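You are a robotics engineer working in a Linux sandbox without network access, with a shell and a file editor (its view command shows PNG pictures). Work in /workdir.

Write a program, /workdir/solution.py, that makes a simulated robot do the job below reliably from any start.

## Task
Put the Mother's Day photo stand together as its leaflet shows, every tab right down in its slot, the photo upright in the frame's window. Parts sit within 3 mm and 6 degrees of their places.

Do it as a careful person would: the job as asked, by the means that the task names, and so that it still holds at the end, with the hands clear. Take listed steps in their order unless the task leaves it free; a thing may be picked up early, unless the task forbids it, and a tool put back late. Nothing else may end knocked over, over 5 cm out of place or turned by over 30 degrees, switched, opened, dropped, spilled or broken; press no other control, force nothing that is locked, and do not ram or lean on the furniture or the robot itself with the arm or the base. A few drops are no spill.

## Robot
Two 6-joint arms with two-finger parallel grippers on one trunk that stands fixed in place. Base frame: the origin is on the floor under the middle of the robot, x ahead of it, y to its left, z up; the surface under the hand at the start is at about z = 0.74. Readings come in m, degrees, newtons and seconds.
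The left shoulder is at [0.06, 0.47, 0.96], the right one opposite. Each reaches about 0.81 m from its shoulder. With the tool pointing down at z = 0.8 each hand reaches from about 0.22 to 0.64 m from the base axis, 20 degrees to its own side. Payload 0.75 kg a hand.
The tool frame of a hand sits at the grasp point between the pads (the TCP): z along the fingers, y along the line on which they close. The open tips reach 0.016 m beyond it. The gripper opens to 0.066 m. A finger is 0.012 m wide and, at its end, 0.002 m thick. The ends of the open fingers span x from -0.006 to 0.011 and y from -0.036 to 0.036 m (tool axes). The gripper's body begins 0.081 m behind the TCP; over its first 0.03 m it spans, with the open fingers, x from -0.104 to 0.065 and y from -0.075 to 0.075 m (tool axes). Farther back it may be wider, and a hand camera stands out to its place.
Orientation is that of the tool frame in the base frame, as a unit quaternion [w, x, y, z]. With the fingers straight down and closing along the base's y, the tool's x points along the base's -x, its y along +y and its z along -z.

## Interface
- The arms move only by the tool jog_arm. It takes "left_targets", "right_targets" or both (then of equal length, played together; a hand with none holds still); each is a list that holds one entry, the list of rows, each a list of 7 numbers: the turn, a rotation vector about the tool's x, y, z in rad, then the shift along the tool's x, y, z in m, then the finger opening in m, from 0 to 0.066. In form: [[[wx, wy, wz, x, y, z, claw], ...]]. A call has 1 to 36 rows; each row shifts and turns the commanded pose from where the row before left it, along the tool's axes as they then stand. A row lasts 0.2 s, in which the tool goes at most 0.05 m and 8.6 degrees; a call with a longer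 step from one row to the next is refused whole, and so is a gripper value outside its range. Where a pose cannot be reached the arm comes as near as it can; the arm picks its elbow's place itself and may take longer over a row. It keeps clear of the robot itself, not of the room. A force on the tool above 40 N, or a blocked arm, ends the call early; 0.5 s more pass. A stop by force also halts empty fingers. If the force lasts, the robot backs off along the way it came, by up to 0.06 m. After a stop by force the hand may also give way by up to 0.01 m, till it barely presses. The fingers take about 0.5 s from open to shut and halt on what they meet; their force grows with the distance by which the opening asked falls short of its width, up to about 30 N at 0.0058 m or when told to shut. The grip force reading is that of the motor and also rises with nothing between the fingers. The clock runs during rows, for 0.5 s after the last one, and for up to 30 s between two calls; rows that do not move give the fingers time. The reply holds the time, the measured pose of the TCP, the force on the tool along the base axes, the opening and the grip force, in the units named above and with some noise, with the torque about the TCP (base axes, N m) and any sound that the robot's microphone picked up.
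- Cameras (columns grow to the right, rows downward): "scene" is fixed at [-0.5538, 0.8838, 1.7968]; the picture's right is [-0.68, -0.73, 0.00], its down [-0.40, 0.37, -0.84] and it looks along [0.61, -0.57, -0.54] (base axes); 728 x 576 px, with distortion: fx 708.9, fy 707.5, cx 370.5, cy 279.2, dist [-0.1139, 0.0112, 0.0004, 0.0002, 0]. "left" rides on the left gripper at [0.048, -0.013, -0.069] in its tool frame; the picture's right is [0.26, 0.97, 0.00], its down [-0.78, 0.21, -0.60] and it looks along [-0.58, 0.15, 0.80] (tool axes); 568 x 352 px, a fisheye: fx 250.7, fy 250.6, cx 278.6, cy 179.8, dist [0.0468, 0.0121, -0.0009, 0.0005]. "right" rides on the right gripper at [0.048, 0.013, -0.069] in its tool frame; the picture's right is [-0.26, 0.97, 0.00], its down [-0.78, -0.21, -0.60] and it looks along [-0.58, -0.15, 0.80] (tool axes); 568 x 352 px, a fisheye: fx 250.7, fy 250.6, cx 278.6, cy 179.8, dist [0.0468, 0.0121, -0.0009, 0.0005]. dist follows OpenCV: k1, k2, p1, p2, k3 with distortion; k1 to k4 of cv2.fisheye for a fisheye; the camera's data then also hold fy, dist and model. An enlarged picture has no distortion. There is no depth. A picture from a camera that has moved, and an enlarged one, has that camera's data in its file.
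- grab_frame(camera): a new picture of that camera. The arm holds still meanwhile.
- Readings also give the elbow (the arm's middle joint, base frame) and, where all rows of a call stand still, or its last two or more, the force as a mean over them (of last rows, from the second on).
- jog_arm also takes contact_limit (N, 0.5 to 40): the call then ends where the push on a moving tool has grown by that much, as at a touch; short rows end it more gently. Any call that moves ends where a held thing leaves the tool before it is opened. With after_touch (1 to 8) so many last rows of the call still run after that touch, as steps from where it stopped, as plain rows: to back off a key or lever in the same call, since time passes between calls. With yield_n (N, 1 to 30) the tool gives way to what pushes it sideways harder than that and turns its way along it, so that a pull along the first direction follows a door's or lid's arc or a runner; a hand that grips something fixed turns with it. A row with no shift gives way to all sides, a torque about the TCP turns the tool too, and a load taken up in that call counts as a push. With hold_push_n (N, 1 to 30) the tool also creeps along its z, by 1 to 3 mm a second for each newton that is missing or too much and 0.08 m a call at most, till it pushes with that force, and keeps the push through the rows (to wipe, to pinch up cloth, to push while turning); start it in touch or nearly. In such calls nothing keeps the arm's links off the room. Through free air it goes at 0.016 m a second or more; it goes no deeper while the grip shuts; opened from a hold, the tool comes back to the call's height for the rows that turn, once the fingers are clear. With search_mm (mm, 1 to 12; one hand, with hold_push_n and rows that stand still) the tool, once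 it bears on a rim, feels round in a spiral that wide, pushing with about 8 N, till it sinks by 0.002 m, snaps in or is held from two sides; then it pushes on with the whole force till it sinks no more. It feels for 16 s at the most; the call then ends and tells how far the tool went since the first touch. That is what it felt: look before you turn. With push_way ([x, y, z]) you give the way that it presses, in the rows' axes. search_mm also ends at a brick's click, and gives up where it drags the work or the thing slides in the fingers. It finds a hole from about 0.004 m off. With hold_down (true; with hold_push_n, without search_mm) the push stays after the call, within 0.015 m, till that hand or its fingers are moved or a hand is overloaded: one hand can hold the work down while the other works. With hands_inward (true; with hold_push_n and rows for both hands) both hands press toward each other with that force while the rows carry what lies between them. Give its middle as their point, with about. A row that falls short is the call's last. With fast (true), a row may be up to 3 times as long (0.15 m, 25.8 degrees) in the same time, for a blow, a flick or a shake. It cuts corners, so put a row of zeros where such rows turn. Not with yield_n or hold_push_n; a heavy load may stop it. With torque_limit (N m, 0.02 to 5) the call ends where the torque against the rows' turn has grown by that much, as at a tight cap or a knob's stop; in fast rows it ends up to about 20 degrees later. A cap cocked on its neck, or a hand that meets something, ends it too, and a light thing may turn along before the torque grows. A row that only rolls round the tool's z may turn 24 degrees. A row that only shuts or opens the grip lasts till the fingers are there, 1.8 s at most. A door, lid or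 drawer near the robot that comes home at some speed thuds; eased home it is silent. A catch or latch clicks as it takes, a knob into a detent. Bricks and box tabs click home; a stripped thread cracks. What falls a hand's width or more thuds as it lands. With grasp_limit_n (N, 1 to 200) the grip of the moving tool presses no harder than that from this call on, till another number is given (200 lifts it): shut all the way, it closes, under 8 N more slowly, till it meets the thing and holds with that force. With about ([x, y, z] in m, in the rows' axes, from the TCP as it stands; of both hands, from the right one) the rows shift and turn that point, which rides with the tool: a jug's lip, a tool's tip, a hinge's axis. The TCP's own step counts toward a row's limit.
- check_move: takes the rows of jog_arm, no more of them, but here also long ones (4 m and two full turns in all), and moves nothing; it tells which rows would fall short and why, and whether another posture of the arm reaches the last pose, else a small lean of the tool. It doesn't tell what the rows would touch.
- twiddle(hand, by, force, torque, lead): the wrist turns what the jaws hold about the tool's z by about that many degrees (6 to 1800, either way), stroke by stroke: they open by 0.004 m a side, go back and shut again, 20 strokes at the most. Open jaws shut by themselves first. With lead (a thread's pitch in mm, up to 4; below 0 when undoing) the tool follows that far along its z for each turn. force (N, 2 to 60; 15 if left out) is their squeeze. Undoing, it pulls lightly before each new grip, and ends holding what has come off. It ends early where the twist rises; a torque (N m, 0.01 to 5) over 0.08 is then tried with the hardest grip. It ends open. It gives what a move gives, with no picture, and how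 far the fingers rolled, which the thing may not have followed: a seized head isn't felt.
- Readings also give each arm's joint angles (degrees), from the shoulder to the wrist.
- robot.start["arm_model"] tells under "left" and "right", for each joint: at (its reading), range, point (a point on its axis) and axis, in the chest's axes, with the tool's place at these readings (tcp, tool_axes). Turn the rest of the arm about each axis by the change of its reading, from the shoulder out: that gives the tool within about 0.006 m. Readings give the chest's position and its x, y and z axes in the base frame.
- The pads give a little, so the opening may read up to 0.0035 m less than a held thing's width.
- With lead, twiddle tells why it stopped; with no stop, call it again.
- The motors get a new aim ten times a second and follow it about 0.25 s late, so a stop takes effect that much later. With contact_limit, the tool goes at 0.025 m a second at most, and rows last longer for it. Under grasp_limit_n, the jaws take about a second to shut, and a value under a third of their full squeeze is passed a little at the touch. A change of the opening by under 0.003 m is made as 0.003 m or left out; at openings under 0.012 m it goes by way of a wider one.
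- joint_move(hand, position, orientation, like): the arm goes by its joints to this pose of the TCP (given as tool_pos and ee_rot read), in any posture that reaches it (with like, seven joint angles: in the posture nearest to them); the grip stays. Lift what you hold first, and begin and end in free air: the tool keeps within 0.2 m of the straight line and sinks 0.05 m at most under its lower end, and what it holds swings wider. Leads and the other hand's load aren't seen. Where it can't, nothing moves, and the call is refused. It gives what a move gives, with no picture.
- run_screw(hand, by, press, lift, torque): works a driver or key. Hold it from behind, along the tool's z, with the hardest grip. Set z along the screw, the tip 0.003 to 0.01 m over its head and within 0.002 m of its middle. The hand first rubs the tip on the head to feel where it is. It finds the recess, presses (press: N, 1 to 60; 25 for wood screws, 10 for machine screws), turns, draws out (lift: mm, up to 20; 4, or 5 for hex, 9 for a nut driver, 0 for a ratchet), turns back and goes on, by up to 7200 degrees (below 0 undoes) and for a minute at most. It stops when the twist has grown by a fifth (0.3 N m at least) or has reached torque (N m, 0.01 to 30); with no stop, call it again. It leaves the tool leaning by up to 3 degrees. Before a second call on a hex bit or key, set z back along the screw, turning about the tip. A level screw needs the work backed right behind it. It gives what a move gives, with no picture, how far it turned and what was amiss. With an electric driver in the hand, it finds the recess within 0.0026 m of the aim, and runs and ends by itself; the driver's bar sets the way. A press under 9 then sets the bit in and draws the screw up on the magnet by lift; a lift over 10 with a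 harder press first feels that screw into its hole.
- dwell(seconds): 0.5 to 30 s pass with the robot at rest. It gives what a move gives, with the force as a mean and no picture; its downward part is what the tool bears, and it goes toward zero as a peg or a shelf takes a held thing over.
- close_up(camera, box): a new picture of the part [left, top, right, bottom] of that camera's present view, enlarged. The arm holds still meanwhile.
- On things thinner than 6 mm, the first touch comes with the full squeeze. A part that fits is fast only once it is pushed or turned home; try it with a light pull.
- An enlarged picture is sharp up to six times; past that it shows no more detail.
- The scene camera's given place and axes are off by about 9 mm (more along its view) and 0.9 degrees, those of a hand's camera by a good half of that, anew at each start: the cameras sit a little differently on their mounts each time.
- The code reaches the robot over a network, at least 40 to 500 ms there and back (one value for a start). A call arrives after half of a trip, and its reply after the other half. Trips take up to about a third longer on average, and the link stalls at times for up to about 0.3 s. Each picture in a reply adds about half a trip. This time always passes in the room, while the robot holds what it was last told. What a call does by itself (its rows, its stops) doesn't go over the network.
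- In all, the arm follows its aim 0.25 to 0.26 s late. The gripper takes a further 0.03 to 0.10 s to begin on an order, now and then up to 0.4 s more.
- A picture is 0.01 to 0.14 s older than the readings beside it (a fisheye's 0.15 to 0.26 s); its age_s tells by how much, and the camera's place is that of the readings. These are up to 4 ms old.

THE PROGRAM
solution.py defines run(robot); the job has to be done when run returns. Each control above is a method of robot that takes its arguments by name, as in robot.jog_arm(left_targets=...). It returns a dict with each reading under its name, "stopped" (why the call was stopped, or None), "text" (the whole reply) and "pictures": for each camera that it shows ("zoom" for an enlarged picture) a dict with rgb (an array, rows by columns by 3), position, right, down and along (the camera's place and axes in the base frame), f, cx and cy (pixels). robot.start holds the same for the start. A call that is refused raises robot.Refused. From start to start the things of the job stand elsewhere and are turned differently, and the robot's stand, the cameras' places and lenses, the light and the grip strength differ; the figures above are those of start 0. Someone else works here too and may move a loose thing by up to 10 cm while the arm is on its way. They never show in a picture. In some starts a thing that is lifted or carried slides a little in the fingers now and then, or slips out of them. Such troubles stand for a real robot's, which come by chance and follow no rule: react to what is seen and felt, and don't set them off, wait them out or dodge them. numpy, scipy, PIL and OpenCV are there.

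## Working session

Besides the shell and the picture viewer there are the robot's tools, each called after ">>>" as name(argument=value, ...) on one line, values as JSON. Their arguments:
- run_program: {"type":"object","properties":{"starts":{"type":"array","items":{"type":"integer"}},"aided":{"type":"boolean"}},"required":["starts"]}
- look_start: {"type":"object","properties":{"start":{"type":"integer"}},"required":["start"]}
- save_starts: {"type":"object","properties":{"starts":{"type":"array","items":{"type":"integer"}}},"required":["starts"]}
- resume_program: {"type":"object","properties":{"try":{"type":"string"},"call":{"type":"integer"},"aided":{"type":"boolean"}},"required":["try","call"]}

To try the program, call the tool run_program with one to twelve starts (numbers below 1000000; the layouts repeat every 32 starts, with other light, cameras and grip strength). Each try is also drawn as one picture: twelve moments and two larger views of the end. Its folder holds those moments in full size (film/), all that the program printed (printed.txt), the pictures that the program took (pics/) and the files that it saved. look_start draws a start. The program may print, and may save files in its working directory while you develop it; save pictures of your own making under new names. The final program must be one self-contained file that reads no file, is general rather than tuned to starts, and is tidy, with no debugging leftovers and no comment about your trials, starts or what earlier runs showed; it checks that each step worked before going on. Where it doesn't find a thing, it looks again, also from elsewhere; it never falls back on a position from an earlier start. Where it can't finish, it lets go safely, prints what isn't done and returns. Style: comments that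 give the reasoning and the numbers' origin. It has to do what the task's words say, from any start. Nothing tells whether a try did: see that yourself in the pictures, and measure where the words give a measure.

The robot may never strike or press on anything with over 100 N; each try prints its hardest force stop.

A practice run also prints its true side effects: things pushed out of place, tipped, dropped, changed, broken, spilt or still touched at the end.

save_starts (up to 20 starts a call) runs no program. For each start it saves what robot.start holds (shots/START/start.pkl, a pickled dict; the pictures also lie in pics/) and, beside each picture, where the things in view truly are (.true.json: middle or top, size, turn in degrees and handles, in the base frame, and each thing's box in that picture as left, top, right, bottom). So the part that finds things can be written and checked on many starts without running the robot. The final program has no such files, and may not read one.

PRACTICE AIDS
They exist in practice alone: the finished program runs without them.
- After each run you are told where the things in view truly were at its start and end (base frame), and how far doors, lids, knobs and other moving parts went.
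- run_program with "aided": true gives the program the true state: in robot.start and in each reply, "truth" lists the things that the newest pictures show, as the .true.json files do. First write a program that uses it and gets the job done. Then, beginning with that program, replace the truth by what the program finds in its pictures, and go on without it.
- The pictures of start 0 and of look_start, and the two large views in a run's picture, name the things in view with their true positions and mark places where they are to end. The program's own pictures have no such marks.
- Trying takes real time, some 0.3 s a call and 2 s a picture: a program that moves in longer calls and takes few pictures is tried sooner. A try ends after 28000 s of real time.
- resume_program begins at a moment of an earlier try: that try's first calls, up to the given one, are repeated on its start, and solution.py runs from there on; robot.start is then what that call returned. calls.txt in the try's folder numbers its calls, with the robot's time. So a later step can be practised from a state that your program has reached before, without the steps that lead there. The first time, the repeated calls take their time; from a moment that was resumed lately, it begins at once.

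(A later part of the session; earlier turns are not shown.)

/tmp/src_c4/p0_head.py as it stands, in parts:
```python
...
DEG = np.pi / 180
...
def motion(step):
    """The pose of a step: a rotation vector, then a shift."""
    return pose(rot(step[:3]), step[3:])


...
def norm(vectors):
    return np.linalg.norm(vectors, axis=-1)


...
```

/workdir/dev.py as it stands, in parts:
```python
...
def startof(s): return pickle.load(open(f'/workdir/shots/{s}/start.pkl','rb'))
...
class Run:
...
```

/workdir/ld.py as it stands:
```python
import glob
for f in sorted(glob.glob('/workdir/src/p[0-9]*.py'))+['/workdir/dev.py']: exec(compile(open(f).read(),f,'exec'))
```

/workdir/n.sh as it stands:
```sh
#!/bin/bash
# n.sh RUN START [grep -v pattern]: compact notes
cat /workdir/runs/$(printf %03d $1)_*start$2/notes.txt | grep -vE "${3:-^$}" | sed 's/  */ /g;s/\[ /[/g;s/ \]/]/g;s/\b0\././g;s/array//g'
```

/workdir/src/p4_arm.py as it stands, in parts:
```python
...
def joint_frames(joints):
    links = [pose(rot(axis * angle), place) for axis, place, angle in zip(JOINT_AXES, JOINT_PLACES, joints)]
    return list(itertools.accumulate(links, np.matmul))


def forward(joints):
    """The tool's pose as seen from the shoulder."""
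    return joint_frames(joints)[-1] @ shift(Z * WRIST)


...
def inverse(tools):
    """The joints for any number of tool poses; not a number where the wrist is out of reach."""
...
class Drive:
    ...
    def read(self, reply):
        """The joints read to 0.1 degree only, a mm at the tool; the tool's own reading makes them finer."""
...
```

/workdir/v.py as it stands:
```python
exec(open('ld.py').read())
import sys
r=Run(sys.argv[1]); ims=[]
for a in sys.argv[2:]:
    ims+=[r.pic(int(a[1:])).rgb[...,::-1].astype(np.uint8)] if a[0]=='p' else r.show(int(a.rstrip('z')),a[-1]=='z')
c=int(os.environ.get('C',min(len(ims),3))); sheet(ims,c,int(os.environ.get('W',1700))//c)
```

>>> run_program(starts=[2,3,7,9,16,23], aided=true)

```text
start 2: the program ran to its end; ended at 2517 s after 635 calls; force stops 0; side effects: stand rose0 broken; picture: runs/020_start2/film.png
truly, at the start (base frame, m): pocket frame middle [0.587, 0.259, 0.831], turned -90.0 degrees; mounted photo middle [0.504, 0.259, 0.81], turned -90.0 degrees; heart crest middle [0.417, 0.259, 0.779], turned -90.0 degrees; sloping strut middle [0.571, -0.341, 0.799], turned -90.0 degrees; navy dress form middle [0.587, -0.241, 0.84], turned -90.0 degrees; little sun hat middle [0.398, -0.17, 0.757], turned 166.0 degrees; letter m middle [0.497, -0.206, 0.772], turned -90.0 degrees; letter o middle [0.497, -0.336, 0.773], turned -90.0 degrees; letter m middle [0.497, -0.271, 0.772], turned -90.0 degrees; matchbox planter middle [0.364, 0.192, 0.763], turned -125.0 degrees; short paper rose middle [0.277, -0.035, 0.749], turned 4.0 degrees; short paper rose middle [0.582, -0.374, 0.758], turned -82.0 degrees; tall paper rose middle [0.395, -0.071, 0.755], turned 171.0 degrees; slotted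 base middle [0.502, -0.006, 0.759], turned -90.0 degrees; photo stand project board middle [0.462, -0.006, 0.753], turned -90.0 degrees; photo stand leaflet middle [0.776, 0.064, 0.873], turned -87.0 degrees
truly, at the end (base frame, m): pocket frame middle [0.587, 0.259, 0.831], turned -90.0 degrees; mounted photo middle [0.504, 0.259, 0.81], turned -90.0 degrees; heart crest middle [0.417, 0.259, 0.779], turned -90.0 degrees; sloping strut middle [0.571, -0.341, 0.799], turned -90.0 degrees; navy dress form middle [0.587, -0.241, 0.84], turned -90.0 degrees; little sun hat middle [0.398, -0.17, 0.757], turned 166.0 degrees; letter m middle [0.497, -0.206, 0.772], turned -90.0 degrees; letter o middle [0.497, -0.336, 0.773], turned -90.0 degrees; letter m middle [0.497, -0.271, 0.772], turned -90.0 degrees; matchbox planter middle [0.473, -0.094, 0.777], turned 90.0 degrees; short paper rose middle [0.343, -0.062, 0.758], turned 5.0 degrees; short paper rose middle [0.582, -0.374, 0.758], turned -82.0 degrees; tall paper rose middle [0.395, -0.071, 0.755], turned 171.0 degrees; photo stand project board middle [0.462, -0.006, 0.753], turned -90.0 degrees; slotted base middle [0.503, -0.006, 0.759], turned -90.0 degrees; photo stand leaflet middle [0.776, 0.064, 0.873], turned -87.0 degrees
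635 calls 1847 s, cpu 162

start 3: the program ran to its end; ended at 2898 s after 761 calls; force stops 1, the hardest at 56 N; side effects: stand rose1 broken; stand board is still touched; picture: runs/020_start3/film.png
truly, at the start (base frame, m): pocket frame middle [0.587, 0.259, 0.831], turned -90.0 degrees; mounted photo middle [0.504, 0.259, 0.81], turned -90.0 degrees; heart crest middle [0.417, 0.259, 0.779], turned -90.0 degrees; sloping strut middle [0.571, -0.341, 0.799], turned -90.0 degrees; navy dress form middle [0.587, -0.241, 0.84], turned -90.0 degrees; little sun hat middle [0.284, 0.183, 0.755], turned -175.0 degrees; letter m middle [0.497, -0.206, 0.772], turned -90.0 degrees; letter o middle [0.497, -0.336, 0.773], turned -90.0 degrees; letter m middle [0.497, -0.271, 0.772], turned -90.0 degrees; matchbox planter middle [0.343, -0.412, 0.752], turned -172.0 degrees; short paper rose middle [0.307, -0.031, 0.758], turned -4.0 degrees; short paper rose middle [0.368, -0.299, 0.758], turned -8.0 degrees; tall paper rose middle [0.466, -0.199, 0.755], turned -175.0 degrees; photo stand project board middle [0.462, -0.006, 0.753], turned -90.0 degrees; slotted base middle [0.502, -0.006, 0.759], turned -90.0 degrees
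truly, at the end (base frame, m): pocket frame middle [0.587, 0.259, 0.831], turned -90.0 degrees; mounted photo middle [0.504, 0.259, 0.81], turned -90.0 degrees; heart crest middle [0.417, 0.259, 0.779], turned -90.0 degrees; sloping strut middle [0.571, -0.341, 0.799], turned -90.0 degrees; navy dress form middle [0.587, -0.241, 0.84], turned -90.0 degrees; little sun hat middle [0.284, 0.183, 0.755], turned -175.0 degrees; letter m middle [0.497, -0.206, 0.772], turned -90.0 degrees; letter o middle [0.497, -0.336, 0.773], turned -90.0 degrees; letter m middle [0.497, -0.271, 0.772], turned -90.0 degrees; matchbox planter middle [0.472, -0.093, 0.777], turned -89.0 degrees; short paper rose middle [0.307, -0.031, 0.758], turned -4.0 degrees; short paper rose middle [0.368, -0.3, 0.758], turned -12.0 degrees; tall paper rose middle [0.466, -0.199, 0.755], turned -175.0 degrees; slotted base middle [0.502, -0.006, 0.759], turned -90.0 degrees; photo stand project board middle [0.462, -0.006, 0.753], turned -90.0 degrees; photo stand leaflet middle [0.785, 0.044, 0.873], turned -85.0 degrees
761 calls 2100 s, cpu 164

start 7: the program ran to its end; ended at 2750 s after 708 calls; force stops 0; side effects: stand rose1 broken; picture: runs/020_start7/film.png
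truly, at the start (base frame, m): pocket frame middle [0.537, 0.209, 0.831], turned -90.0 degrees; mounted photo middle [0.454, 0.209, 0.81], turned -90.0 degrees; heart crest middle [0.367, 0.209, 0.779], turned -90.0 degrees; sloping strut middle [0.521, -0.391, 0.799], turned -90.0 degrees; navy dress form middle [0.537, -0.291, 0.84], turned -90.0 degrees; little sun hat middle [0.335, -0.196, 0.757], turned -158.0 degrees; letter m middle [0.447, -0.256, 0.772], turned -90.0 degrees; letter o middle [0.447, -0.386, 0.773], turned -90.0 degrees; letter m middle [0.447, -0.321, 0.772], turned -90.0 degrees; matchbox planter middle [0.289, -0.118, 0.763], turned 47.0 degrees; short paper rose middle [0.337, -0.43, 0.758], turned -89.0 degrees; short paper rose middle [0.312, -0.287, 0.758], turned 121.0 degrees; tall paper rose middle [0.319, -0.34, 0.755], turned -31.0 degrees; photo stand project board middle [0.412, -0.056, 0.753], turned -90.0 degrees; slotted base middle [0.452, -0.056, 0.759], turned -90.0 degrees
truly, at the end (base frame, m): pocket frame middle [0.537, 0.209, 0.831], turned -90.0 degrees; mounted photo middle [0.454, 0.209, 0.81], turned -90.0 degrees; heart crest middle [0.367, 0.209, 0.779], turned -90.0 degrees; sloping strut middle [0.521, -0.391, 0.799], turned -90.0 degrees; navy dress form middle [0.537, -0.291, 0.84], turned -90.0 degrees; little sun hat middle [0.335, -0.196, 0.757], turned -158.0 degrees; letter m middle [0.447, -0.256, 0.772], turned -90.0 degrees; letter o middle [0.447, -0.386, 0.773], turned -90.0 degrees; letter m middle [0.447, -0.321, 0.772], turned -90.0 degrees; matchbox planter middle [0.421, -0.143, 0.777], turned 90.0 degrees; short paper rose middle [0.337, -0.43, 0.758], turned -89.0 degrees; short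 paper rose middle [0.311, -0.289, 0.758], turned 116.0 degrees; tall paper rose middle [0.319, -0.34, 0.755], turned -31.0 degrees; slotted base middle [0.452, -0.056, 0.759], turned -90.0 degrees; photo stand project board middle [0.412, -0.056, 0.753], turned -90.0 degrees; cardboard base middle [0.606, 0.465, 0.745], turned 90.0 degrees
708 calls 2008 s, cpu 171

start 9: the program ran to its end; ended at 2916 s after 806 calls; force stops 0; side effects: none; picture: runs/020_start9/film.png
truly, at the start (base frame, m): pocket frame middle [0.637, 0.259, 0.831], turned -90.0 degrees; mounted photo middle [0.554, 0.259, 0.81], turned -90.0 degrees; heart crest middle [0.467, 0.259, 0.779], turned -90.0 degrees; sloping strut middle [0.621, -0.341, 0.799], turned -90.0 degrees; navy dress form middle [0.637, -0.241, 0.84], turned -90.0 degrees; little sun hat middle [0.349, 0.005, 0.757], turned 69.0 degrees; letter m middle [0.547, -0.206, 0.772], turned -90.0 degrees; letter o middle [0.547, -0.336, 0.773], turned -90.0 degrees; letter m middle [0.547, -0.271, 0.772], turned -90.0 degrees; matchbox planter middle [0.356, -0.214, 0.763], turned -145.0 degrees; short paper rose middle [0.323, -0.094, 0.765], turned 11.0 degrees; short paper rose middle [0.449, -0.162, 0.758], turned -130.0 degrees; tall paper rose middle [0.491, -0.18, 0.755], turned 47.0 degrees; photo stand project board middle [0.512, -0.006, 0.753], turned -90.0 degrees; slotted base middle [0.552, -0.006, 0.759], turned -90.0 degrees
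truly, at the end (base frame, m): pocket frame middle [0.637, 0.259, 0.831], turned -90.0 degrees; mounted photo middle [0.555, 0.259, 0.81], turned -90.0 degrees; heart crest middle [0.467, 0.259, 0.779], turned -90.0 degrees; sloping strut middle [0.621, -0.341, 0.799], turned -90.0 degrees; navy dress form middle [0.637, -0.241, 0.84], turned -90.0 degrees; little sun hat middle [0.349, 0.005, 0.757], turned 69.0 degrees; letter m middle [0.547, -0.206, 0.772], turned -90.0 degrees; letter o middle [0.547, -0.336, 0.773], turned -90.0 degrees; letter m middle [0.547, -0.271, 0.772], turned -90.0 degrees; matchbox planter middle [0.496, -0.106, 0.777], turned 91.0 degrees; short paper rose middle [0.497, -0.123, 0.797], turned 160.0 degrees; short paper rose middle [0.495, -0.088, 0.797], turned 87.0 degrees; tall paper rose middle [0.491, -0.18, 0.756], turned 47.0 degrees; slotted base middle [0.526, -0.019, 0.759], turned -90.0 degrees; photo stand project board middle [0.512, -0.006, 0.753], turned -90.0 degrees; cardboard base middle [0.654, 0.468, 0.745], turned 94.0 degrees
806 calls 2460 s, cpu 133

start 16: the program ran to its end; ended at 2672 s after 695 calls; force stops 1, the hardest at 61 N; side effects: stand rose0 broken; picture: runs/020_start16/film.png
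truly, at the start (base frame, m): pocket frame middle [0.637, 0.259, 0.831], turned -90.0 degrees; mounted photo middle [0.554, 0.259, 0.81], turned -90.0 degrees; heart crest middle [0.467, 0.259, 0.779], turned -90.0 degrees; sloping strut middle [0.621, -0.341, 0.799], turned -90.0 degrees; navy dress form middle [0.637, -0.241, 0.84], turned -90.0 degrees; little sun hat middle [0.346, 0.053, 0.757], turned -53.0 degrees; letter m middle [0.547, -0.206, 0.772], turned -90.0 degrees; letter o middle [0.547, -0.336, 0.773], turned -90.0 degrees; letter m middle [0.547, -0.271, 0.772], turned -90.0 degrees; matchbox planter middle [0.424, -0.361, 0.763], turned -97.0 degrees; short paper rose middle [0.498, -0.339, 0.775], turned -77.0 degrees; short paper rose middle [0.399, -0.243, 0.758], turned 148.0 degrees; tall paper rose middle [0.398, -0.177, 0.755], turned 21.0 degrees; photo stand project board middle [0.512, -0.006, 0.753], turned -90.0 degrees; slotted base middle [0.552, -0.006, 0.759], turned -90.0 degrees
truly, at the end (base frame, m): pocket frame middle [0.637, 0.259, 0.831], turned -90.0 degrees; mounted photo middle [0.554, 0.259, 0.81], turned -90.0 degrees; heart crest middle [0.467, 0.259, 0.779], turned -90.0 degrees; sloping strut middle [0.621, -0.341, 0.799], turned -90.0 degrees; navy dress form middle [0.637, -0.241, 0.84], turned -90.0 degrees; little sun hat middle [0.346, 0.053, 0.757], turned -53.0 degrees; letter m middle [0.547, -0.206, 0.772], turned -90.0 degrees; letter o middle [0.547, -0.336, 0.773], turned -90.0 degrees; letter m middle [0.547, -0.271, 0.772], turned -90.0 degrees; matchbox planter middle [0.502, -0.116, 0.777], turned -90.0 degrees; short paper rose middle [0.498, -0.339, 0.775], turned -74.0 degrees; short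 paper rose middle [0.399, -0.243, 0.758], turned 148.0 degrees; tall paper rose middle [0.398, -0.177, 0.755], turned 21.0 degrees; photo stand project board middle [0.512, -0.006, 0.753], turned -90.0 degrees; slotted base middle [0.533, -0.029, 0.759], turned -90.0 degrees; cardboard base middle [0.63, 0.494, 0.745], turned 74.0 degrees
695 calls 1943 s, cpu 128

start 23: the program ran to its end; ended at 2332 s after 636 calls; force stops 0; side effects: stand rose0 broken; picture: runs/020_start23/film.png
truly, at the start (base frame, m): pocket frame middle [0.587, 0.259, 0.831], turned -90.0 degrees; mounted photo middle [0.504, 0.259, 0.81], turned -90.0 degrees; heart crest middle [0.417, 0.259, 0.779], turned -90.0 degrees; sloping strut middle [0.571, -0.341, 0.799], turned -90.0 degrees; navy dress form middle [0.587, -0.241, 0.84], turned -90.0 degrees; little sun hat middle [0.359, 0.023, 0.757], turned -71.0 degrees; letter m middle [0.497, -0.206, 0.772], turned -90.0 degrees; letter o middle [0.497, -0.336, 0.773], turned -90.0 degrees; letter m middle [0.497, -0.271, 0.772], turned -90.0 degrees; matchbox planter middle [0.311, -0.279, 0.763], turned -91.0 degrees; short paper rose middle [0.482, -0.331, 0.765], turned 180.0 degrees; short paper rose middle [0.616, -0.034, 0.758], turned 154.0 degrees; tall paper rose middle [0.291, -0.161, 0.751], turned -118.0 degrees; photo stand project board middle [0.462, -0.006, 0.753], turned -90.0 degrees; slotted base middle [0.502, -0.006, 0.759], turned -90.0 degrees; photo stand leaflet middle [0.767, 0.034, 0.873], turned -94.0 degrees
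truly, at the end (base frame, m): pocket frame middle [0.587, 0.259, 0.831], turned -90.0 degrees; mounted photo middle [0.504, 0.259, 0.81], turned -90.0 degrees; heart crest middle [0.417, 0.259, 0.779], turned -90.0 degrees; sloping strut middle [0.571, -0.341, 0.799], turned -90.0 degrees; navy dress form middle [0.587, -0.241, 0.84], turned -90.0 degrees; little sun hat middle [0.359, 0.023, 0.757], turned -71.0 degrees; letter m middle [0.497, -0.206, 0.772], turned -90.0 degrees; letter o middle [0.497, -0.336, 0.773], turned -90.0 degrees; letter m middle [0.497, -0.271, 0.772], turned -90.0 degrees; matchbox planter middle [0.451, -0.115, 0.777], turned 91.0 degrees; short paper rose middle [0.472, -0.317, 0.755], turned 159.0 degrees; short paper rose middle [0.617, -0.034, 0.758], turned 154.0 degrees; tall paper rose middle [0.291, -0.161, 0.751], turned -118.0 degrees; slotted base middle [0.481, -0.027, 0.759], turned -89.0 degrees; photo stand project board middle [0.462, -0.006, 0.753], turned -90.0 degrees; cardboard base middle [0.602, 0.486, 0.745], turned 89.0 degrees
636 calls 1737 s, cpu 131
```

```bash
cd /workdir && for s in 2 3 7 9 16 23; do echo "== $s"; ./n.sh 20 $s | grep -E 'PLAN|TROUBLE|BACK|DONE|IN |shut|Error' | cut -c1-110 | awk '{k=$0; sub(/^\[[0-9]+\] /,"",k); c[k]++; if(c[k]<=2) print}' | head -24; done
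```

```text
== 2
[53] PLAN strut 2.19 [('right', .0067, ([.87, . , -.5]))]
[64] PLAN planter 1.11 [('left', .024, ([. , -.79, -.61]))]
[71] shut 23.20 24.00 14.80
[87] IN planter 1
[92] DONE planter None
[104] PLAN first short rose 7.33 [('right', .004, ([.99, . , -.13])), ('right', .019, ([-.5 , . , -.87]))]
[112] BACK OUT the right arm stopped: stopped in row 3 (right hand): the held thing left the tool; the command
[115] TROUBLE the right arm stopped: stopped in row 3 (right hand): the held thing left the tool; the commande
[124] PLAN first short rose 7.29 [('right', .004, ([.97, . , -.26])), ('right', .019, ([-.5 , . , -.87]))]
[131] shut 2.40 4.00 3.50
[148] PLAN first short rose 1.21 [('right', .019, ([.99, . , -.13]))]
[155] BACK OUT the right arm stopped: stopped in row 3 (right hand): the held thing left the tool; the command
[158] TROUBLE the right arm stopped: stopped in row 3 (right hand): the held thing left the tool; the commande
[167] PLAN first short rose 1.57 [('right', .019, ([.99, . , -.13]))]
[170] TROUBLE the first short rose is not where it was
[230] TROUBLE the first short rose is elsewhere
[240] PLAN first short rose .90 [('right', .019, ([-.61, . , -.79]))]
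[247] shut 12.40 19.00 2.00
[247] BACK OUT the first short rose is not between the fingers
[250] TROUBLE the first short rose is not between the fingers
[316] TROUBLE the first short rose is elsewhere
[635] DONE first short rose the first short rose is elsewhere
== 3
[52] PLAN strut 2.65 [('right', .0067, ([.87, . , -.5]))]
[116] TROUBLE the planter is elsewhere
[125] PLAN planter .80 [('right', .054, ([.79, . , -.61]))]
[133] shut 53.60 54.00 20.00
[150] IN planter 1
[155] DONE planter None
[167] PLAN first short rose .93 [('right', .019, ([.87, . , -.5]))]
[174] BACK OUT the right arm stopped: stopped in row 2 (right hand): the held thing left the tool; the command
[177] TROUBLE the right arm stopped: stopped in row 2 (right hand): the held thing left the tool; the commande
[186] PLAN first short rose .81 [('right', .019, ([.87, . , -.5]))]
[193] shut 13.90 19.00 .90
[193] BACK OUT the first short rose is not between the fingers
[196] TROUBLE the first short rose is not between the fingers
[261] TROUBLE the first short rose is elsewhere
[323] TROUBLE the first short rose is elsewhere
[698] PLAN first short rose 1.52 [('right', .019, ([.99, . , -.13]))]
[702] TROUBLE the first short rose is not where it was
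[761] TROUBLE the right arm stopped: stopped in row 32 (right hand): the force on the tool passed its limit at
[761] DONE first short rose the right arm stopped: stopped in row 32 (right hand): the force on the tool passe
== 7
[51] PLAN strut .88 [('right', .0067, ([.38, . , -.92]))]
[61] PLAN planter .16 [('right', .024, ([. , -.13, -.99]))]
[68] shut 23.20 24.00 17.00
[82] IN planter 1
[87] DONE planter None
[98] PLAN first short rose 1.48 [('right', .019, ([.97, . , -.26]))]
[105] BACK OUT the right arm stopped: stopped in row 3 (right hand): the held thing left the tool; the command
[108] TROUBLE the right arm stopped: stopped in row 3 (right hand): the held thing left the tool; the commande
[172] TROUBLE the first short rose is elsewhere
[233] TROUBLE the first short rose is elsewhere
[492] PLAN first short rose 2.04 [('right', .019, ([.97, . , -.26]))]
[499] BACK OUT the right arm stopped: stopped in row 3 (right hand): the held thing left the tool; the command
[502] TROUBLE the right arm stopped: stopped in row 3 (right hand): the held thing left the tool; the commande
[575] PLAN first short rose 1.34 [('right', .019, ([.99, . , -.13]))]
[578] TROUBLE the first short rose is not where it was
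[708] DONE first short rose the first short rose is elsewhere
== 9
[53] PLAN strut inf []
[60] shut 10.90 11.80 32.10
[70] PLAN strut 2.70 [('right', .0067, ([.87, . , -.5]))]
[80] PLAN planter .29 [('right', .024, ([. , .26, -.97]))]
[87] shut 23.00 24.00 19.50
[132] IN planter 6
[149] DONE planter None
[159] PLAN first short rose 1.17 [('right', .019, ([.92, . , -.38]))]
[167] BACK OUT the right arm stopped: stopped in row 4 (right hand): the held thing left the tool; the command
[170] TROUBLE the right arm stopped: stopped in row 4 (right hand): the held thing left the tool; the commande
[179] PLAN first short rose 1.06 [('right', .019, ([-.87, . , -.5]))]
[183] TROUBLE the first short rose is not where it was
[193] PLAN first short rose 1.53 [('right', .019, ([.92, . , -.38]))]
[200] shut 14.80 19.00 2.00
[218] IN first short rose 1
[223] DONE first short rose None
[234] PLAN second short rose 5.71 [('right', .019, ([.92, . , .38])), ('right', .019, ([.97, . , -.26]))]
[242] shut 14.60 19.00 3.10
[260] PLAN second short rose 1.52 [('right', .019, ([.97, . , -.26]))]
[267] shut 14.60 19.00 2.90
[285] IN second short rose 1
[348] TROUBLE the second short rose is nowhere to be seen
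[402] TROUBLE the second short rose is nowhere to be seen
[806] DONE second short rose the second short rose is nowhere to be seen
== 16
[49] PLAN strut inf []
[57] shut 11.10 11.80 21.40
[67] PLAN strut 2.46 [('right', .0067, ([.87, . , -.5]))]
[77] PLAN planter .26 [('right', .024, ([. , .38, -.92]))]
[84] shut 23.30 24.00 13.10
[106] IN planter 2
[111] DONE planter None
[122] PLAN first short rose 5.66 [('right', .019, ([-.87, . , .5])), ('right', .019, ([.97, . , -.26]))]
[130] BACK OUT the right arm stopped: stopped in row 4 (right hand): the held thing left the tool; the command
[133] TROUBLE the right arm stopped: stopped in row 4 (right hand): the held thing left the tool; the commande
[190] TROUBLE the right arm stopped: stopped in row 9 (right hand): the force on the tool passed its limit at 
[247] TROUBLE the first short rose is elsewhere
[259] PLAN first short rose 7.15 [('right', .019, ([-.79, . , .61])), ('right', .019, ([.97, . , -.26]))]
[263] BACK OUT the right arm does not reach there
[266] TROUBLE the right arm does not reach there
[325] TROUBLE the first short rose is elsewhere
[442] TROUBLE the first short rose is nowhere to be seen
[495] TROUBLE the first short rose is nowhere to be seen
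[695] DONE first short rose the first short rose is nowhere to be seen
== 23
[49] PLAN strut inf []
[57] shut 10.90 11.80 27.10
[67] PLAN strut 1.33 [('right', .0067, ([.79, . , -.61]))]
[76] PLAN planter .19 [('right', .024, ([. , .26, -.97]))]
[84] shut 22.90 24.00 20.50
[101] IN planter 1
[106] DONE planter None
[117] PLAN first short rose inf []
[117] TROUBLE no grip was found that brings it to its place
[126] PLAN first short rose inf []
[126] TROUBLE no grip was found that brings it to its place
[136] PLAN first short rose 5.99 [('right', .019, ([.99, . , -.13]))]
[144] BACK OUT the right arm stopped: stopped in row 3 (right hand): the held thing left the tool; the command
[147] TROUBLE the right arm stopped: stopped in row 3 (right hand): the held thing left the tool; the commande
[208] TROUBLE the first short rose is elsewhere
[268] TROUBLE the first short rose is nowhere to be seen
[323] TROUBLE the first short rose is elsewhere
[381] TROUBLE the first short rose is nowhere to be seen
[636] DONE first short rose the first short rose is nowhere to be seen
```

```bash
cd /workdir && cat > c.py <<'E'
exec(open('ld.py').read())
import sys
r=Run(sys.argv[1])
for a in sys.argv[2:]:
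  a,_,b=a.partition('-')
  for i in range(int(a)-1,int(b or a)):
    nm,k,o=r.log[i]
    for s in('left','right'):
        if s+'_targets' in k: print(i+1,s[0],len(k[s+'_targets'][0]),'ask',round(k[s+'_targets'][0][-1][-1]*1000,1),'w',round(o[s+'_width']*1000,1),o[s+'_grip_force'],o[s+'_ft_force'],o[s+'_tool_pos'],(o['stopped'] or '')[:200],*[l for l in o['text'].split('\n') if 'heard' in l])
E
python3 c.py 20.3 173-175 192-194 759-761; python3 c.py 20.7 104-106 498-499;  python3 c.py 20.9 166-167 199-200; python3 c.py 20.2 111-112 130-131 154-155 246-247; python3 c.py 20.16 129-130 187-190; python3 c.py 20.23 143-144; ./n.sh 20 7 | sed -n '/DONE planter/,/^.125/p' | grep -v ' cam ' | cut -c1-120 | head -50
```

```text
173 r 5 ask 25.0 w 25.3 0.0 [1.0, 0.0, 1.2] [0.3742, -0.2685, 0.7709] 
174 r 4 ask 14.0 w 13.7 0.0 [1.0, 0.4, -0.7] [0.3736, -0.2693, 0.7696] stopped in row 2 (right hand): the held thing left the tool; the commanded pose is now the measured one
175 r 2 ask 14.0 w 13.9 0.2 [0.3, -0.7, -1.8] [0.3734, -0.2694, 0.7694] 
192 r 5 ask 25.0 w 24.9 0.0 [0.6, 0.3, 1.3] [0.3754, -0.2707, 0.7704] 
193 r 4 ask 14.0 w 13.9 0.9 [0.9, 1.6, 0.6] [0.3755, -0.2723, 0.7686] 
194 r 2 ask 14.0 w 14.1 0.5 [1.1, 1.5, -0.8] [0.3755, -0.2723, 0.7685] 
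759 r 14 ask 25.0 w 25.1 0.0 [2.9, 1.9, 0.1] [0.3949, -0.4616, 1.047] 
761 r 36 ask 25.0 w 25.1 0.0 [0.2, 0.3, 2.4] [0.4806, -0.2155, 0.8807] stopped in row 32 (right hand): the force on the tool passed its limit at 56 N (the readings are from after the stop); the commanded pose is now the measured one
104 r 5 ask 23.0 w 23.2 0.1 [1.4, 0.9, 1.7] [0.3338, -0.2718, 0.7684] 
105 r 4 ask 14.0 w 14.2 0.1 [1.1, 0.8, 1.4] [0.3336, -0.2721, 0.7679] stopped in row 3 (right hand): the held thing left the tool; the commanded pose is now the measured one
106 r 2 ask 14.0 w 14.5 0.0 [0.2, -0.1, 0.5] [0.3338, -0.2727, 0.7679] 
498 r 6 ask 23.0 w 23.5 0.0 [1.3, 1.1, 1.6] [0.3364, -0.2767, 0.7736] 
499 r 4 ask 14.0 w 14.2 0.1 [0.6, 1.2, -0.2] [0.3362, -0.2764, 0.7729] stopped in row 3 (right hand): the held thing left the tool; the commanded pose is now the measured one
166 r 5 ask 25.0 w 25.2 0.1 [-0.8, -1.9, 0.9] [0.4298, -0.1504, 0.7695] 
167 r 4 ask 14.0 w 14.0 4.0 [-2.2, -2.2, -0.7] [0.4301, -0.1507, 0.7694] stopped in row 4 (right hand): the held thing left the tool; the commanded pose is now the measured one
199 r 5 ask 23.0 w 22.1 0.1 [0.9, 1.7, 0.5] [0.4321, -0.1496, 0.7674] 
200 r 4 ask 14.0 w 14.8 2.0 [1.0, 2.0, 3.1] [0.4319, -0.1501, 0.7669] 
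111 r 4 ask 13.0 w 13.2 0.2 [-2.3, -2.6, 2.8] [0.2771, -0.0328, 0.7624] 
112 r 4 ask 1.8 w 1.6 25.5 [1.7, 2.3, 3.0] [0.2776, -0.0313, 0.7626] stopped in row 3 (right hand): the held thing left the tool; the commanded pose is now the measured one
130 r 5 ask 10.0 w 10.4 0.1 [-0.7, -4.3, 1.0] [0.2775, -0.0355, 0.7637] 
131 r 4 ask 1.8 w 2.4 3.5 [-0.5, -2.0, 2.5] [0.2778, -0.0347, 0.7638] 
154 r 5 ask 28.0 w 28.4 0.0 [-2.0, -3.7, 2.0] [0.3397, -0.0846, 0.7718] 
155 r 4 ask 14.0 w 14.0 0.5 [1.3, 2.7, -0.2] [0.3406, -0.0834, 0.7716] stopped in row 3 (right hand): the held thing left the tool; the commanded pose is now the measured one
246 r 5 ask 25.0 w 25.2 0.0 [-3.0, -2.1, 4.0] [0.3527, -0.0943, 0.7694] 
247 r 4 ask 14.0 w 12.4 2.0 [-1.0, -1.7, 3.2] [0.3529, -0.0926, 0.7699] 
129 r 5 ask 23.0 w 23.3 0.1 [-4.8, 0.4, 2.9] [0.4963, -0.3448, 0.7648] 
130 r 4 ask 14.0 w 14.4 0.6 [-2.1, 0.9, 2.1] [0.4966, -0.3447, 0.7647] stopped in row 4 (right hand): the held thing left the tool; the commanded pose is now the measured one
187 r 5 ask 23.0 w 22.9 0.1 [-1.6, 3.3, -1.7] [0.2584, -0.4646, 0.9795] 
189 r 36 ask 23.0 w 22.9 0.0 [1.7, -1.9, 1.7] [0.2479, -0.453, 1.0112] 
190 r 36 ask 23.0 w 22.9 0.0 [-0.9, 4.3, 1.9] [0.2696, -0.4979, 0.9789] stopped in row 9 (right hand): the force on the tool passed its limit at 61 N (the readings are from after the stop); the commanded pose is now the measured one
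143 r 5 ask 25.0 w 24.8 0.1 [-3.2, -0.5, 5.7] [0.4712, -0.3456, 0.7736] 
144 r 4 ask 14.0 w 13.7 0.0 [0.2, -0.5, -0.3] [0.4713, -0.3476, 0.7716] stopped in row 3 (right hand): the held thing left the tool; the commanded pose is now the measured one
[87] DONE planter None
[87] checkpoint 55.47
[98] fit150 base .97 176 [. -. -.3 -.3 -.08 .]
[98] fit151 part .69 668 [1.56 -1.13 -.33 -2.15 -1.3 1.14]
[98] fit152 part .68 669 [.01 -.42 -.67 -.07 .07 .01]
[98] sighting pink [-140.59 -230.47 757.85] 3 .68 669 1.55
[98] fit153 part .69 674 [2.13 -1.11 2.18 -2.08 -1.83 1.67]
[98] fit154 part .69 656 [-.07 -.04 1.38 .03 .01 -.01]
[98] sighting pink [-140.64 -230.45 757.9] 3 .69 656 1.56
[98] fit155 part .59 152 [1.72 1.38 -.01 .18 -.14 .42]
[98] fit156 part .61 156 [-.38 .36 .04 .04 .03 -.1]
[98] sighting pink [-136.46 -292.71 755.77] 1 .61 156 .89
[98] fit157 part .59 144 [-4.03 -2.8 1.19 -.18 .07 .76]
[98] fit158 part .63 161 [-5.91 -1.45 .27 -. -.21 -.16]
[98] sighting pink [-136.93 -294.94 755.05] 1 .63 161 .86
[98] fit159 part .80 190 [.99 -.72 -.58 -.46 1.08 .84]
[98] fit160 part .82 190 [.11 -. -.1 .07 .21 .16]
[98] sighting red [-132.01 -282.4 755.67] 1 .82 190 .93
[98] fit161 part .78 201 [4.41 -3.84 1.81 -.91 .85 1.08]
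[98] fit162 part .80 193 [1.03 -.64 .22 -.02 .01 .07]
[98] sighting red [-131.62 -284.26 754.18] 1 .80 193 1.03
[98] PLAN first short rose 1.48 [('right', .019, ([.97, . , -.26]))]
[101] fit164 first short rose .80 79 [. . -.06 -.03 -.43 -.]
[104] pick [.18 .12 -.02 -.27 -.46 .13]
[105] BACK OUT the right arm stopped: stopped in row 3 (right hand): the held thing left the tool; the commanded pose is
[108] TROUBLE the right arm stopped: stopped in row 3 (right hand): the held thing left the tool; the commanded pose is 
[117] fit168 base .99 267 [-. -. -.02 -.08 .01 .]
[117] fit169 part .50 580 [.34 2.06 .41 .14 -1.26 .74]
[117] fit170 part .51 622 [.36 .01 -.24 -.03 -.04 .01]
[117] sighting pink [-140.02 -232.7 757.48] 3 .51 622 .90
[117] fit171 part .49 667 [.21 1.04 1.78 .38 .48 .58]
[117] fit172 part .44 669 [-1.48 -.8 1.45 -.21 -.85 .79]
[117] sighting pink [-139.6 -232.4 757.12] 3 .44 669 .99
[117] fit173 part .79 377 [1.78 -1.95 -.74 -2.03 -1.22 -.63]
[117] fit174 part .80 415 [.05 -.09 .01 -.12 -.03 -.02]
[117] sighting red [-131.84 -282.84 755.68] 2 .80 415 1.42
[117] fit175 part .82 440 [.04 -1. 2.52 -2.26 -.83 -.77]
[117] fit176 part .80 405 [-.05 .03 -.03 .04 .05 -.03]
[117] sighting red [-131.83 -282.84 755.68] 2 .80 405 1.43
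[117] fit177 part .00 1 [. . . . . .]
[117] fit178 part .00 1 [. . . . . .]
[117] sighting red [-68.13 346.55 782.4] 1 .00 1 .00
[117] fit179 part .00 2 [. . . . . .]
[117] fit180 part .00 2 [. . . . . .]
[117] sighting red [-76.36 340.02 762.21] 1 .00 2 .00
[117] fit181 part .00 0 [. . . . . .]
[117] fit182 part .00 0 [. . . . . .]
[117] sighting red [-64.96 366.86 761.57] 1 .00 0 .00
[117] fit183 part .00 0 [. . . . . .]
[117] fit184 part .00 0 [. . . . . .]
```

```bash
cd /workdir && W=1500 python3 v.py 20.7 152z 170z
```

```text
152 0.68 669 [ 0.01 -0.42 -0.67 -0.07  0.07  0.01]
170 0.51 622 [ 0.36  0.01 -0.24 -0.03 -0.04  0.01]
```

View /workdir/view/a.png

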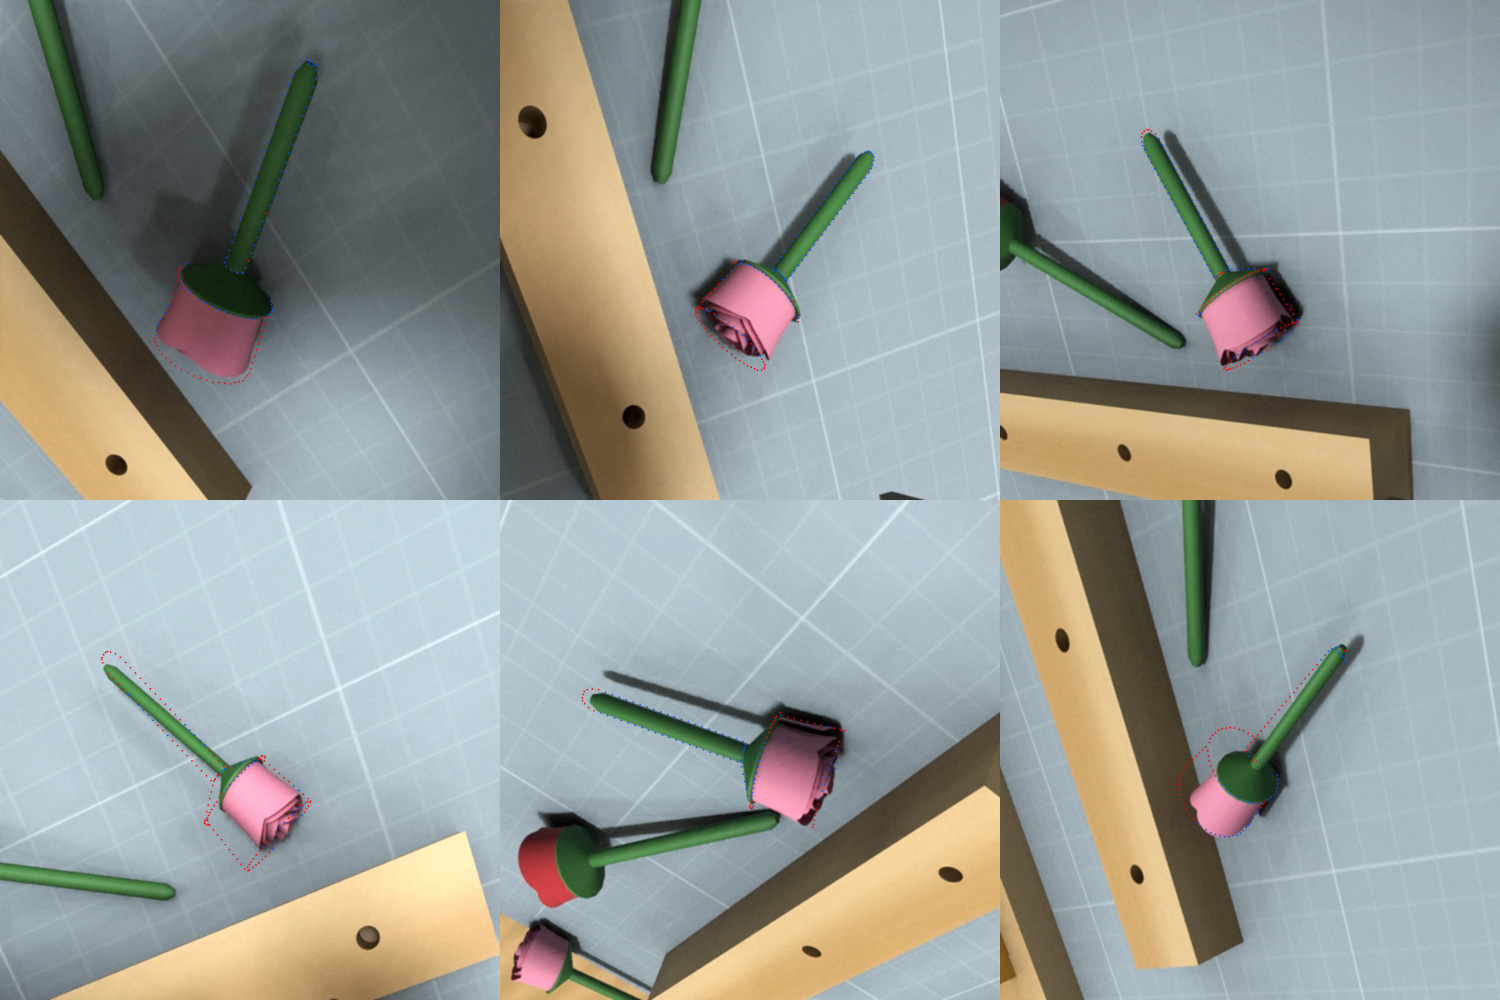

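```bash
cd /workdir && cat > a.py <<'E'
exec(open('ld.py').read())
for n,a,b in (('20.3',757,761),('20.16',186,190)):
    r=Run(n); print(n)
    q=None
    for i in range(a,b):
        nm,k,o=r.log[i]
        if 'right_targets' in k:
            rows=np.array(k['right_targets'][0])
            if q is not None and len(rows)>30:
                if i!=189: T=forward(q)
                for j,row in enumerate(rows):
                    T=T@motion(row[:6])
                    if j%3==2: print('     ',j+1,(inverse(T)/DEG).round(),(T[:3,3]+[.06,-.47,.96]))
            q=np.delete(o['right_joint angles'],2)*DEG; print(i+1,len(rows),q/DEG,o['right_tool_pos'],o['t'],o['left_tool_pos'])
    print([l for l in o['text'].split('\n') if not l.startswith(('left_','right_','chest'))])
print([ (j['range']) for j in startof(3)['arm_model']['right']['joints']] if isinstance(startof(3)['arm_model']['right'],dict) and 'joints' in startof(3)['arm_model']['right'] else startof(3)['arm_model']['right'])
E
python3 a.py
```

```text
20.3
758 36 [ 29.4   1.3 109.2 -52.3  94.2  56.5] [0.3906, -0.4647, 1.0443] 2886.6 [0.3561, 0.4709, 1.0681]
759 14 [ 27.   -9.2 114.9 -47.5  78.6  42.4] [0.3949, -0.4616, 1.047] 2890.2 [0.3561, 0.4709, 1.0681]
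      3 [ 39.   6. 107. -62.  92.  43.] [ 0.42 -0.41  1.05]
      6 [ 45.  20. 100. -77. 102.  35.] [ 0.45 -0.35  1.06]
      9 [ 47.  31.  93. -94. 107.  21.] [ 0.48 -0.3   1.06]
      12 [  48.   35.   92. -101.  108.   14.] [ 0.49 -0.28  1.06]
      15 [  48.   37.   91. -100.  107.    9.] [ 0.49 -0.27  1.04]
      18 [ 48.  40.  90. -99. 106.   2.] [ 0.5  -0.26  1.02]
      21 [ 49.  44.  90. -97. 104.  -8.] [ 0.5  -0.25  0.98]
      24 [ 51.  49.  89. -95. 102. -20.] [ 0.5  -0.24  0.93]
      27 [ 53.  54.  89. -93. 100. -33.] [ 0.49 -0.24  0.88]
      30 [ 55.  59.  90. -90.  97. -46.] [ 0.47 -0.23  0.83]
      33 [ 59.  64.  92. -86.  94. -59.] [ 0.44 -0.23  0.77]
      36 [ 63.  69.  93. -82.  90. -72.] [ 0.4  -0.24  0.72]
761 36 [ 54.9  53.6  89.1 -93.2  98.1 -39.6] [0.4806, -0.2155, 0.8807] 2898.2 [0.3561, 0.471, 1.0682]
['t: 2898.2', "right joints allow a turn about the tool's z of: [210.0, -130.0]", 'stops so far: 1, the hardest at 56 N', 'stopped in row 32 (right hand): the force on the tool passed its limit at 56 N (the readings are from after the stop); the commanded pose is now the measured one']
20.16
187 5 [-42.2 -60.2 161.8  53.4  58.9 111.3] [0.2584, -0.4646, 0.9795] 674.8 [0.3578, 0.4701, 1.0669]
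      3 [-42. -80. 163.  52.  61. 110.] [ 0.24 -0.45  1.02]
      6 [-37. -79. 162.  49.  59. 111.] [ 0.24 -0.45  1.02]
      9 [-31. -78. 161.  45.  55. 112.] [ 0.24 -0.44  1.02]
      12 [-24. -76. 159.  39.  52. 112.] [ 0.24 -0.44  1.02]
      15 [-17. -73. 156.  33.  51. 111.] [ 0.25 -0.44  1.03]
      18 [-11. -69. 153.  27.  50. 107.] [ 0.25 -0.44  1.03]
      21 [ -5. -64. 149.  21.  51. 100.] [ 0.26 -0.43  1.04]
      24 [  1. -59. 145.  15.  53.  92.] [ 0.26 -0.43  1.04]
      27 [  6. -53. 140.  10.  55.  81.] [ 0.27 -0.42  1.05]
      30 [ 11. -47. 135.   4.  57.  69.] [ 0.29 -0.41  1.05]
      33 [ 16. -40. 129.  -1.  60.  55.] [ 0.31 -0.4   1.06]
      36 [ 22. -32. 123.  -6.  63.  40.] [ 0.33 -0.39  1.06]
189 36 [-41.5 -75.2 161.8  52.3  60.4 110.6] [0.2479, -0.453, 1.0112] 677.2 [0.3578, 0.4701, 1.0669]
      3 [ 27. -25. 117. -11.  65.  25.] [ 0.35 -0.37  1.06]
      6 [ 32. -17. 111. -17.  68.   9.] [ 0.37 -0.34  1.06]
      9 [ 37.  -9. 105. -22.  70.  -8.] [ 0.39 -0.31  1.05]
      12 [ 42.  -1.  99. -27.  72. -24.] [ 0.41 -0.27  1.04]
      15 [ 47.   7.  92. -32.  74. -40.] [ 0.42 -0.23  1.03]
      18 [ 52.  15.  86. -37.  75. -56.] [ 0.43 -0.19  1.01]
      21 [ 56.  22.  80. -41.  77. -71.] [ 0.43 -0.15  1.  ]
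      24 [ 61.  29.  75. -46.  78. -85.] [ 0.42 -0.1   0.98]
      27 [ 65.  36.  70. -50.  78. -98.] [ 0.41 -0.06  0.96]
      30 [  69.   42.   65.  -53.   79. -110.] [ 0.4  -0.03  0.94]
      33 [  72.   47.   61.  -56.   80. -120.] [0.38 0.   0.92]
      36 [  75.   51.   57.  -59.   80. -129.] [0.37 0.03 0.9 ]
190 36 [-62.3 -41.1 160.5  65.1  72.6  19. ] [0.2696, -0.4979, 0.9789] 680.1 [0.3576, 0.4702, 1.0667]
['t: 680.1', "right joints allow a turn about the tool's z of: [90.0, -190.0]", 'stops so far: 1, the hardest at 61 N', 'stopped in row 9 (right hand): the force on the tool passed its limit at 61 N (the readings are from after the stop); the commanded pose is now the measured one']
{'at': [24.15, 9.74, 0.0, 88.79, 0.03, 82.13, 24.01], 'range': [[-175.0, 175.0], [-104.0, 70.0], [0.0, 0.0], [2.0, 178.0], [-175.0, 175.0], [-105.0, 126.0], [-175.0, 175.0]], 'point': [[0.06, -0.47, -0.048], [0.06, -0.47, 0.0], [0.06, -0.47, 0.0], [0.1599, -0.4252, 0.2856], [0.3404, -0.3443, 0.2559], [0.4306, -0.3038, 0.2411], [0.4295, -0.3043, 0.1363]], 'axis': [[0.0, 0.0, 1.0], [-0.4091, 0.9125, 0.0], [0.0, 0.0, 0.0], [-0.4091, 0.9125, 0.0], [0.9024, 0.4046, -0.1484], [-0.409, 0.9125, 0.0005], [-0.0107, -0.0043, -0.9999]], 'slides': [False, False, False, False, False, False, False], 'tcp': [0.4285, -0.3047, 0.0413], 'tool_axes': [[-0.9999, -0.0015, 0.01], [-0.0015, 1.0, -0.0042], [-0.01, -0.0043, -0.9999]]}
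```

```bash
cd /workdir && cat > res.py <<'E'
exec(open('ld.py').read())
import sys
for d in sorted(glob.glob(f'runs/{int(sys.argv[1]):03d}_*')):
    log,fits,moves=pickle.load(open(d+'/log.pkl','rb')); n=0
    for m in moves:
        e=(m['q']-m['path'][-1])/DEG
        if np.abs(e).max()>2.5:
            w=[joint_frames(q)[3][:3,3] for q in m['path']]; n+=1
            if n<4: print(d[5:],m['call'],m['side'],e.round(1),'goal',(m['path'][-1]/DEG).round(),'minrad',round(min(norm(x[:2]) for x in w),3),'min j5',round(m['path'][:,4].min()/DEG))
    odd={l[:40]:(i+1,l[:200]) for i,x in enumerate(log) for l in x[2]['text'].split('\n') if x[0]=='jog_arm' and not l.startswith(('left','right','chest','t:','stop'))}
    print(d[5:],n,'bad of',len(moves),list(odd.values())[:4])
E
python3 res.py 20
```

```text
020_start16 147 left [ 0.3  1.6 -3.  -0.1  1.4 -0.3] goal [-26.  49.  36. -18.  90.  25.] minrad 0.229 min j5 70
020_start16 187 right [  0.9 -19.1   1.2  -1.1   0.7  -1. ] goal [-43. -41. 161.  54.  58. 112.] minrad 0.046 min j5 58
020_start16 199 left [-0.1  2.3 -3.8  0.2  1.6 -0.9] goal [  -3.   49.   38.  -32.  103. -148.] minrad 0.466 min j5 60
020_start16 16 bad of 259 []
020_start2 439 right [-4.6 -0.8 -4.3  3.7  1.8 -3.2] goal [  74.   28.   76.  -41.   61. -131.] minrad 0.177 min j5 59
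020_start2 441 right [-4.2 -0.3 -3.7  3.1  3.  -1.9] goal [  58.   32.   78.   -3.   70. -116.] minrad 0.487 min j5 63
020_start2 444 right [-4.  -1.8 -2.8  3.6  1.1 -3.6] goal [ 74.  25.  99. -35.  55.  22.] minrad 0.429 min j5 55
020_start2 34 bad of 229 []
020_start23 0 bad of 233 []
020_start3 681 right [  1.5 -18.6  10.9  -0.2   3.2 -21.6] goal [-29. -39. 144.  30.  65. 166.] minrad 0.051 min j5 65
020_start3 685 right [-33.4  -5.3 -17.9   5.5  10.2  22. ] goal [ 77.  53.  33. -38.  88. 122.] minrad 0.075 min j5 68
020_start3 688 right [  8.6 -30.6   9.9 -37.3 -26.5  96.8] goal [ 18.  40.  70.  11. 100.  78.] minrad 0.514 min j5 98
020_start3 17 bad of 269 []
020_start7 479 right [ 1.2 -6.  -0.5 -0.6  1.9  1.2] goal [-39. -18. 153.  39.  54. 105.] minrad 0.094 min j5 54
020_start7 482 right [ 2.   1.3 -2.  -3.1  2.2 -0.6] goal [ 74.  56.  43. -41.  85.   6.] minrad 0.167 min j5 56
020_start7 484 right [ 2.4 -1.2 -0.5 -2.9  2.   2.1] goal [ 53.  24. 100. -22.  77.  67.] minrad 0.426 min j5 77
020_start7 8 bad of 247 []
020_start9 0 bad of 315 []
```

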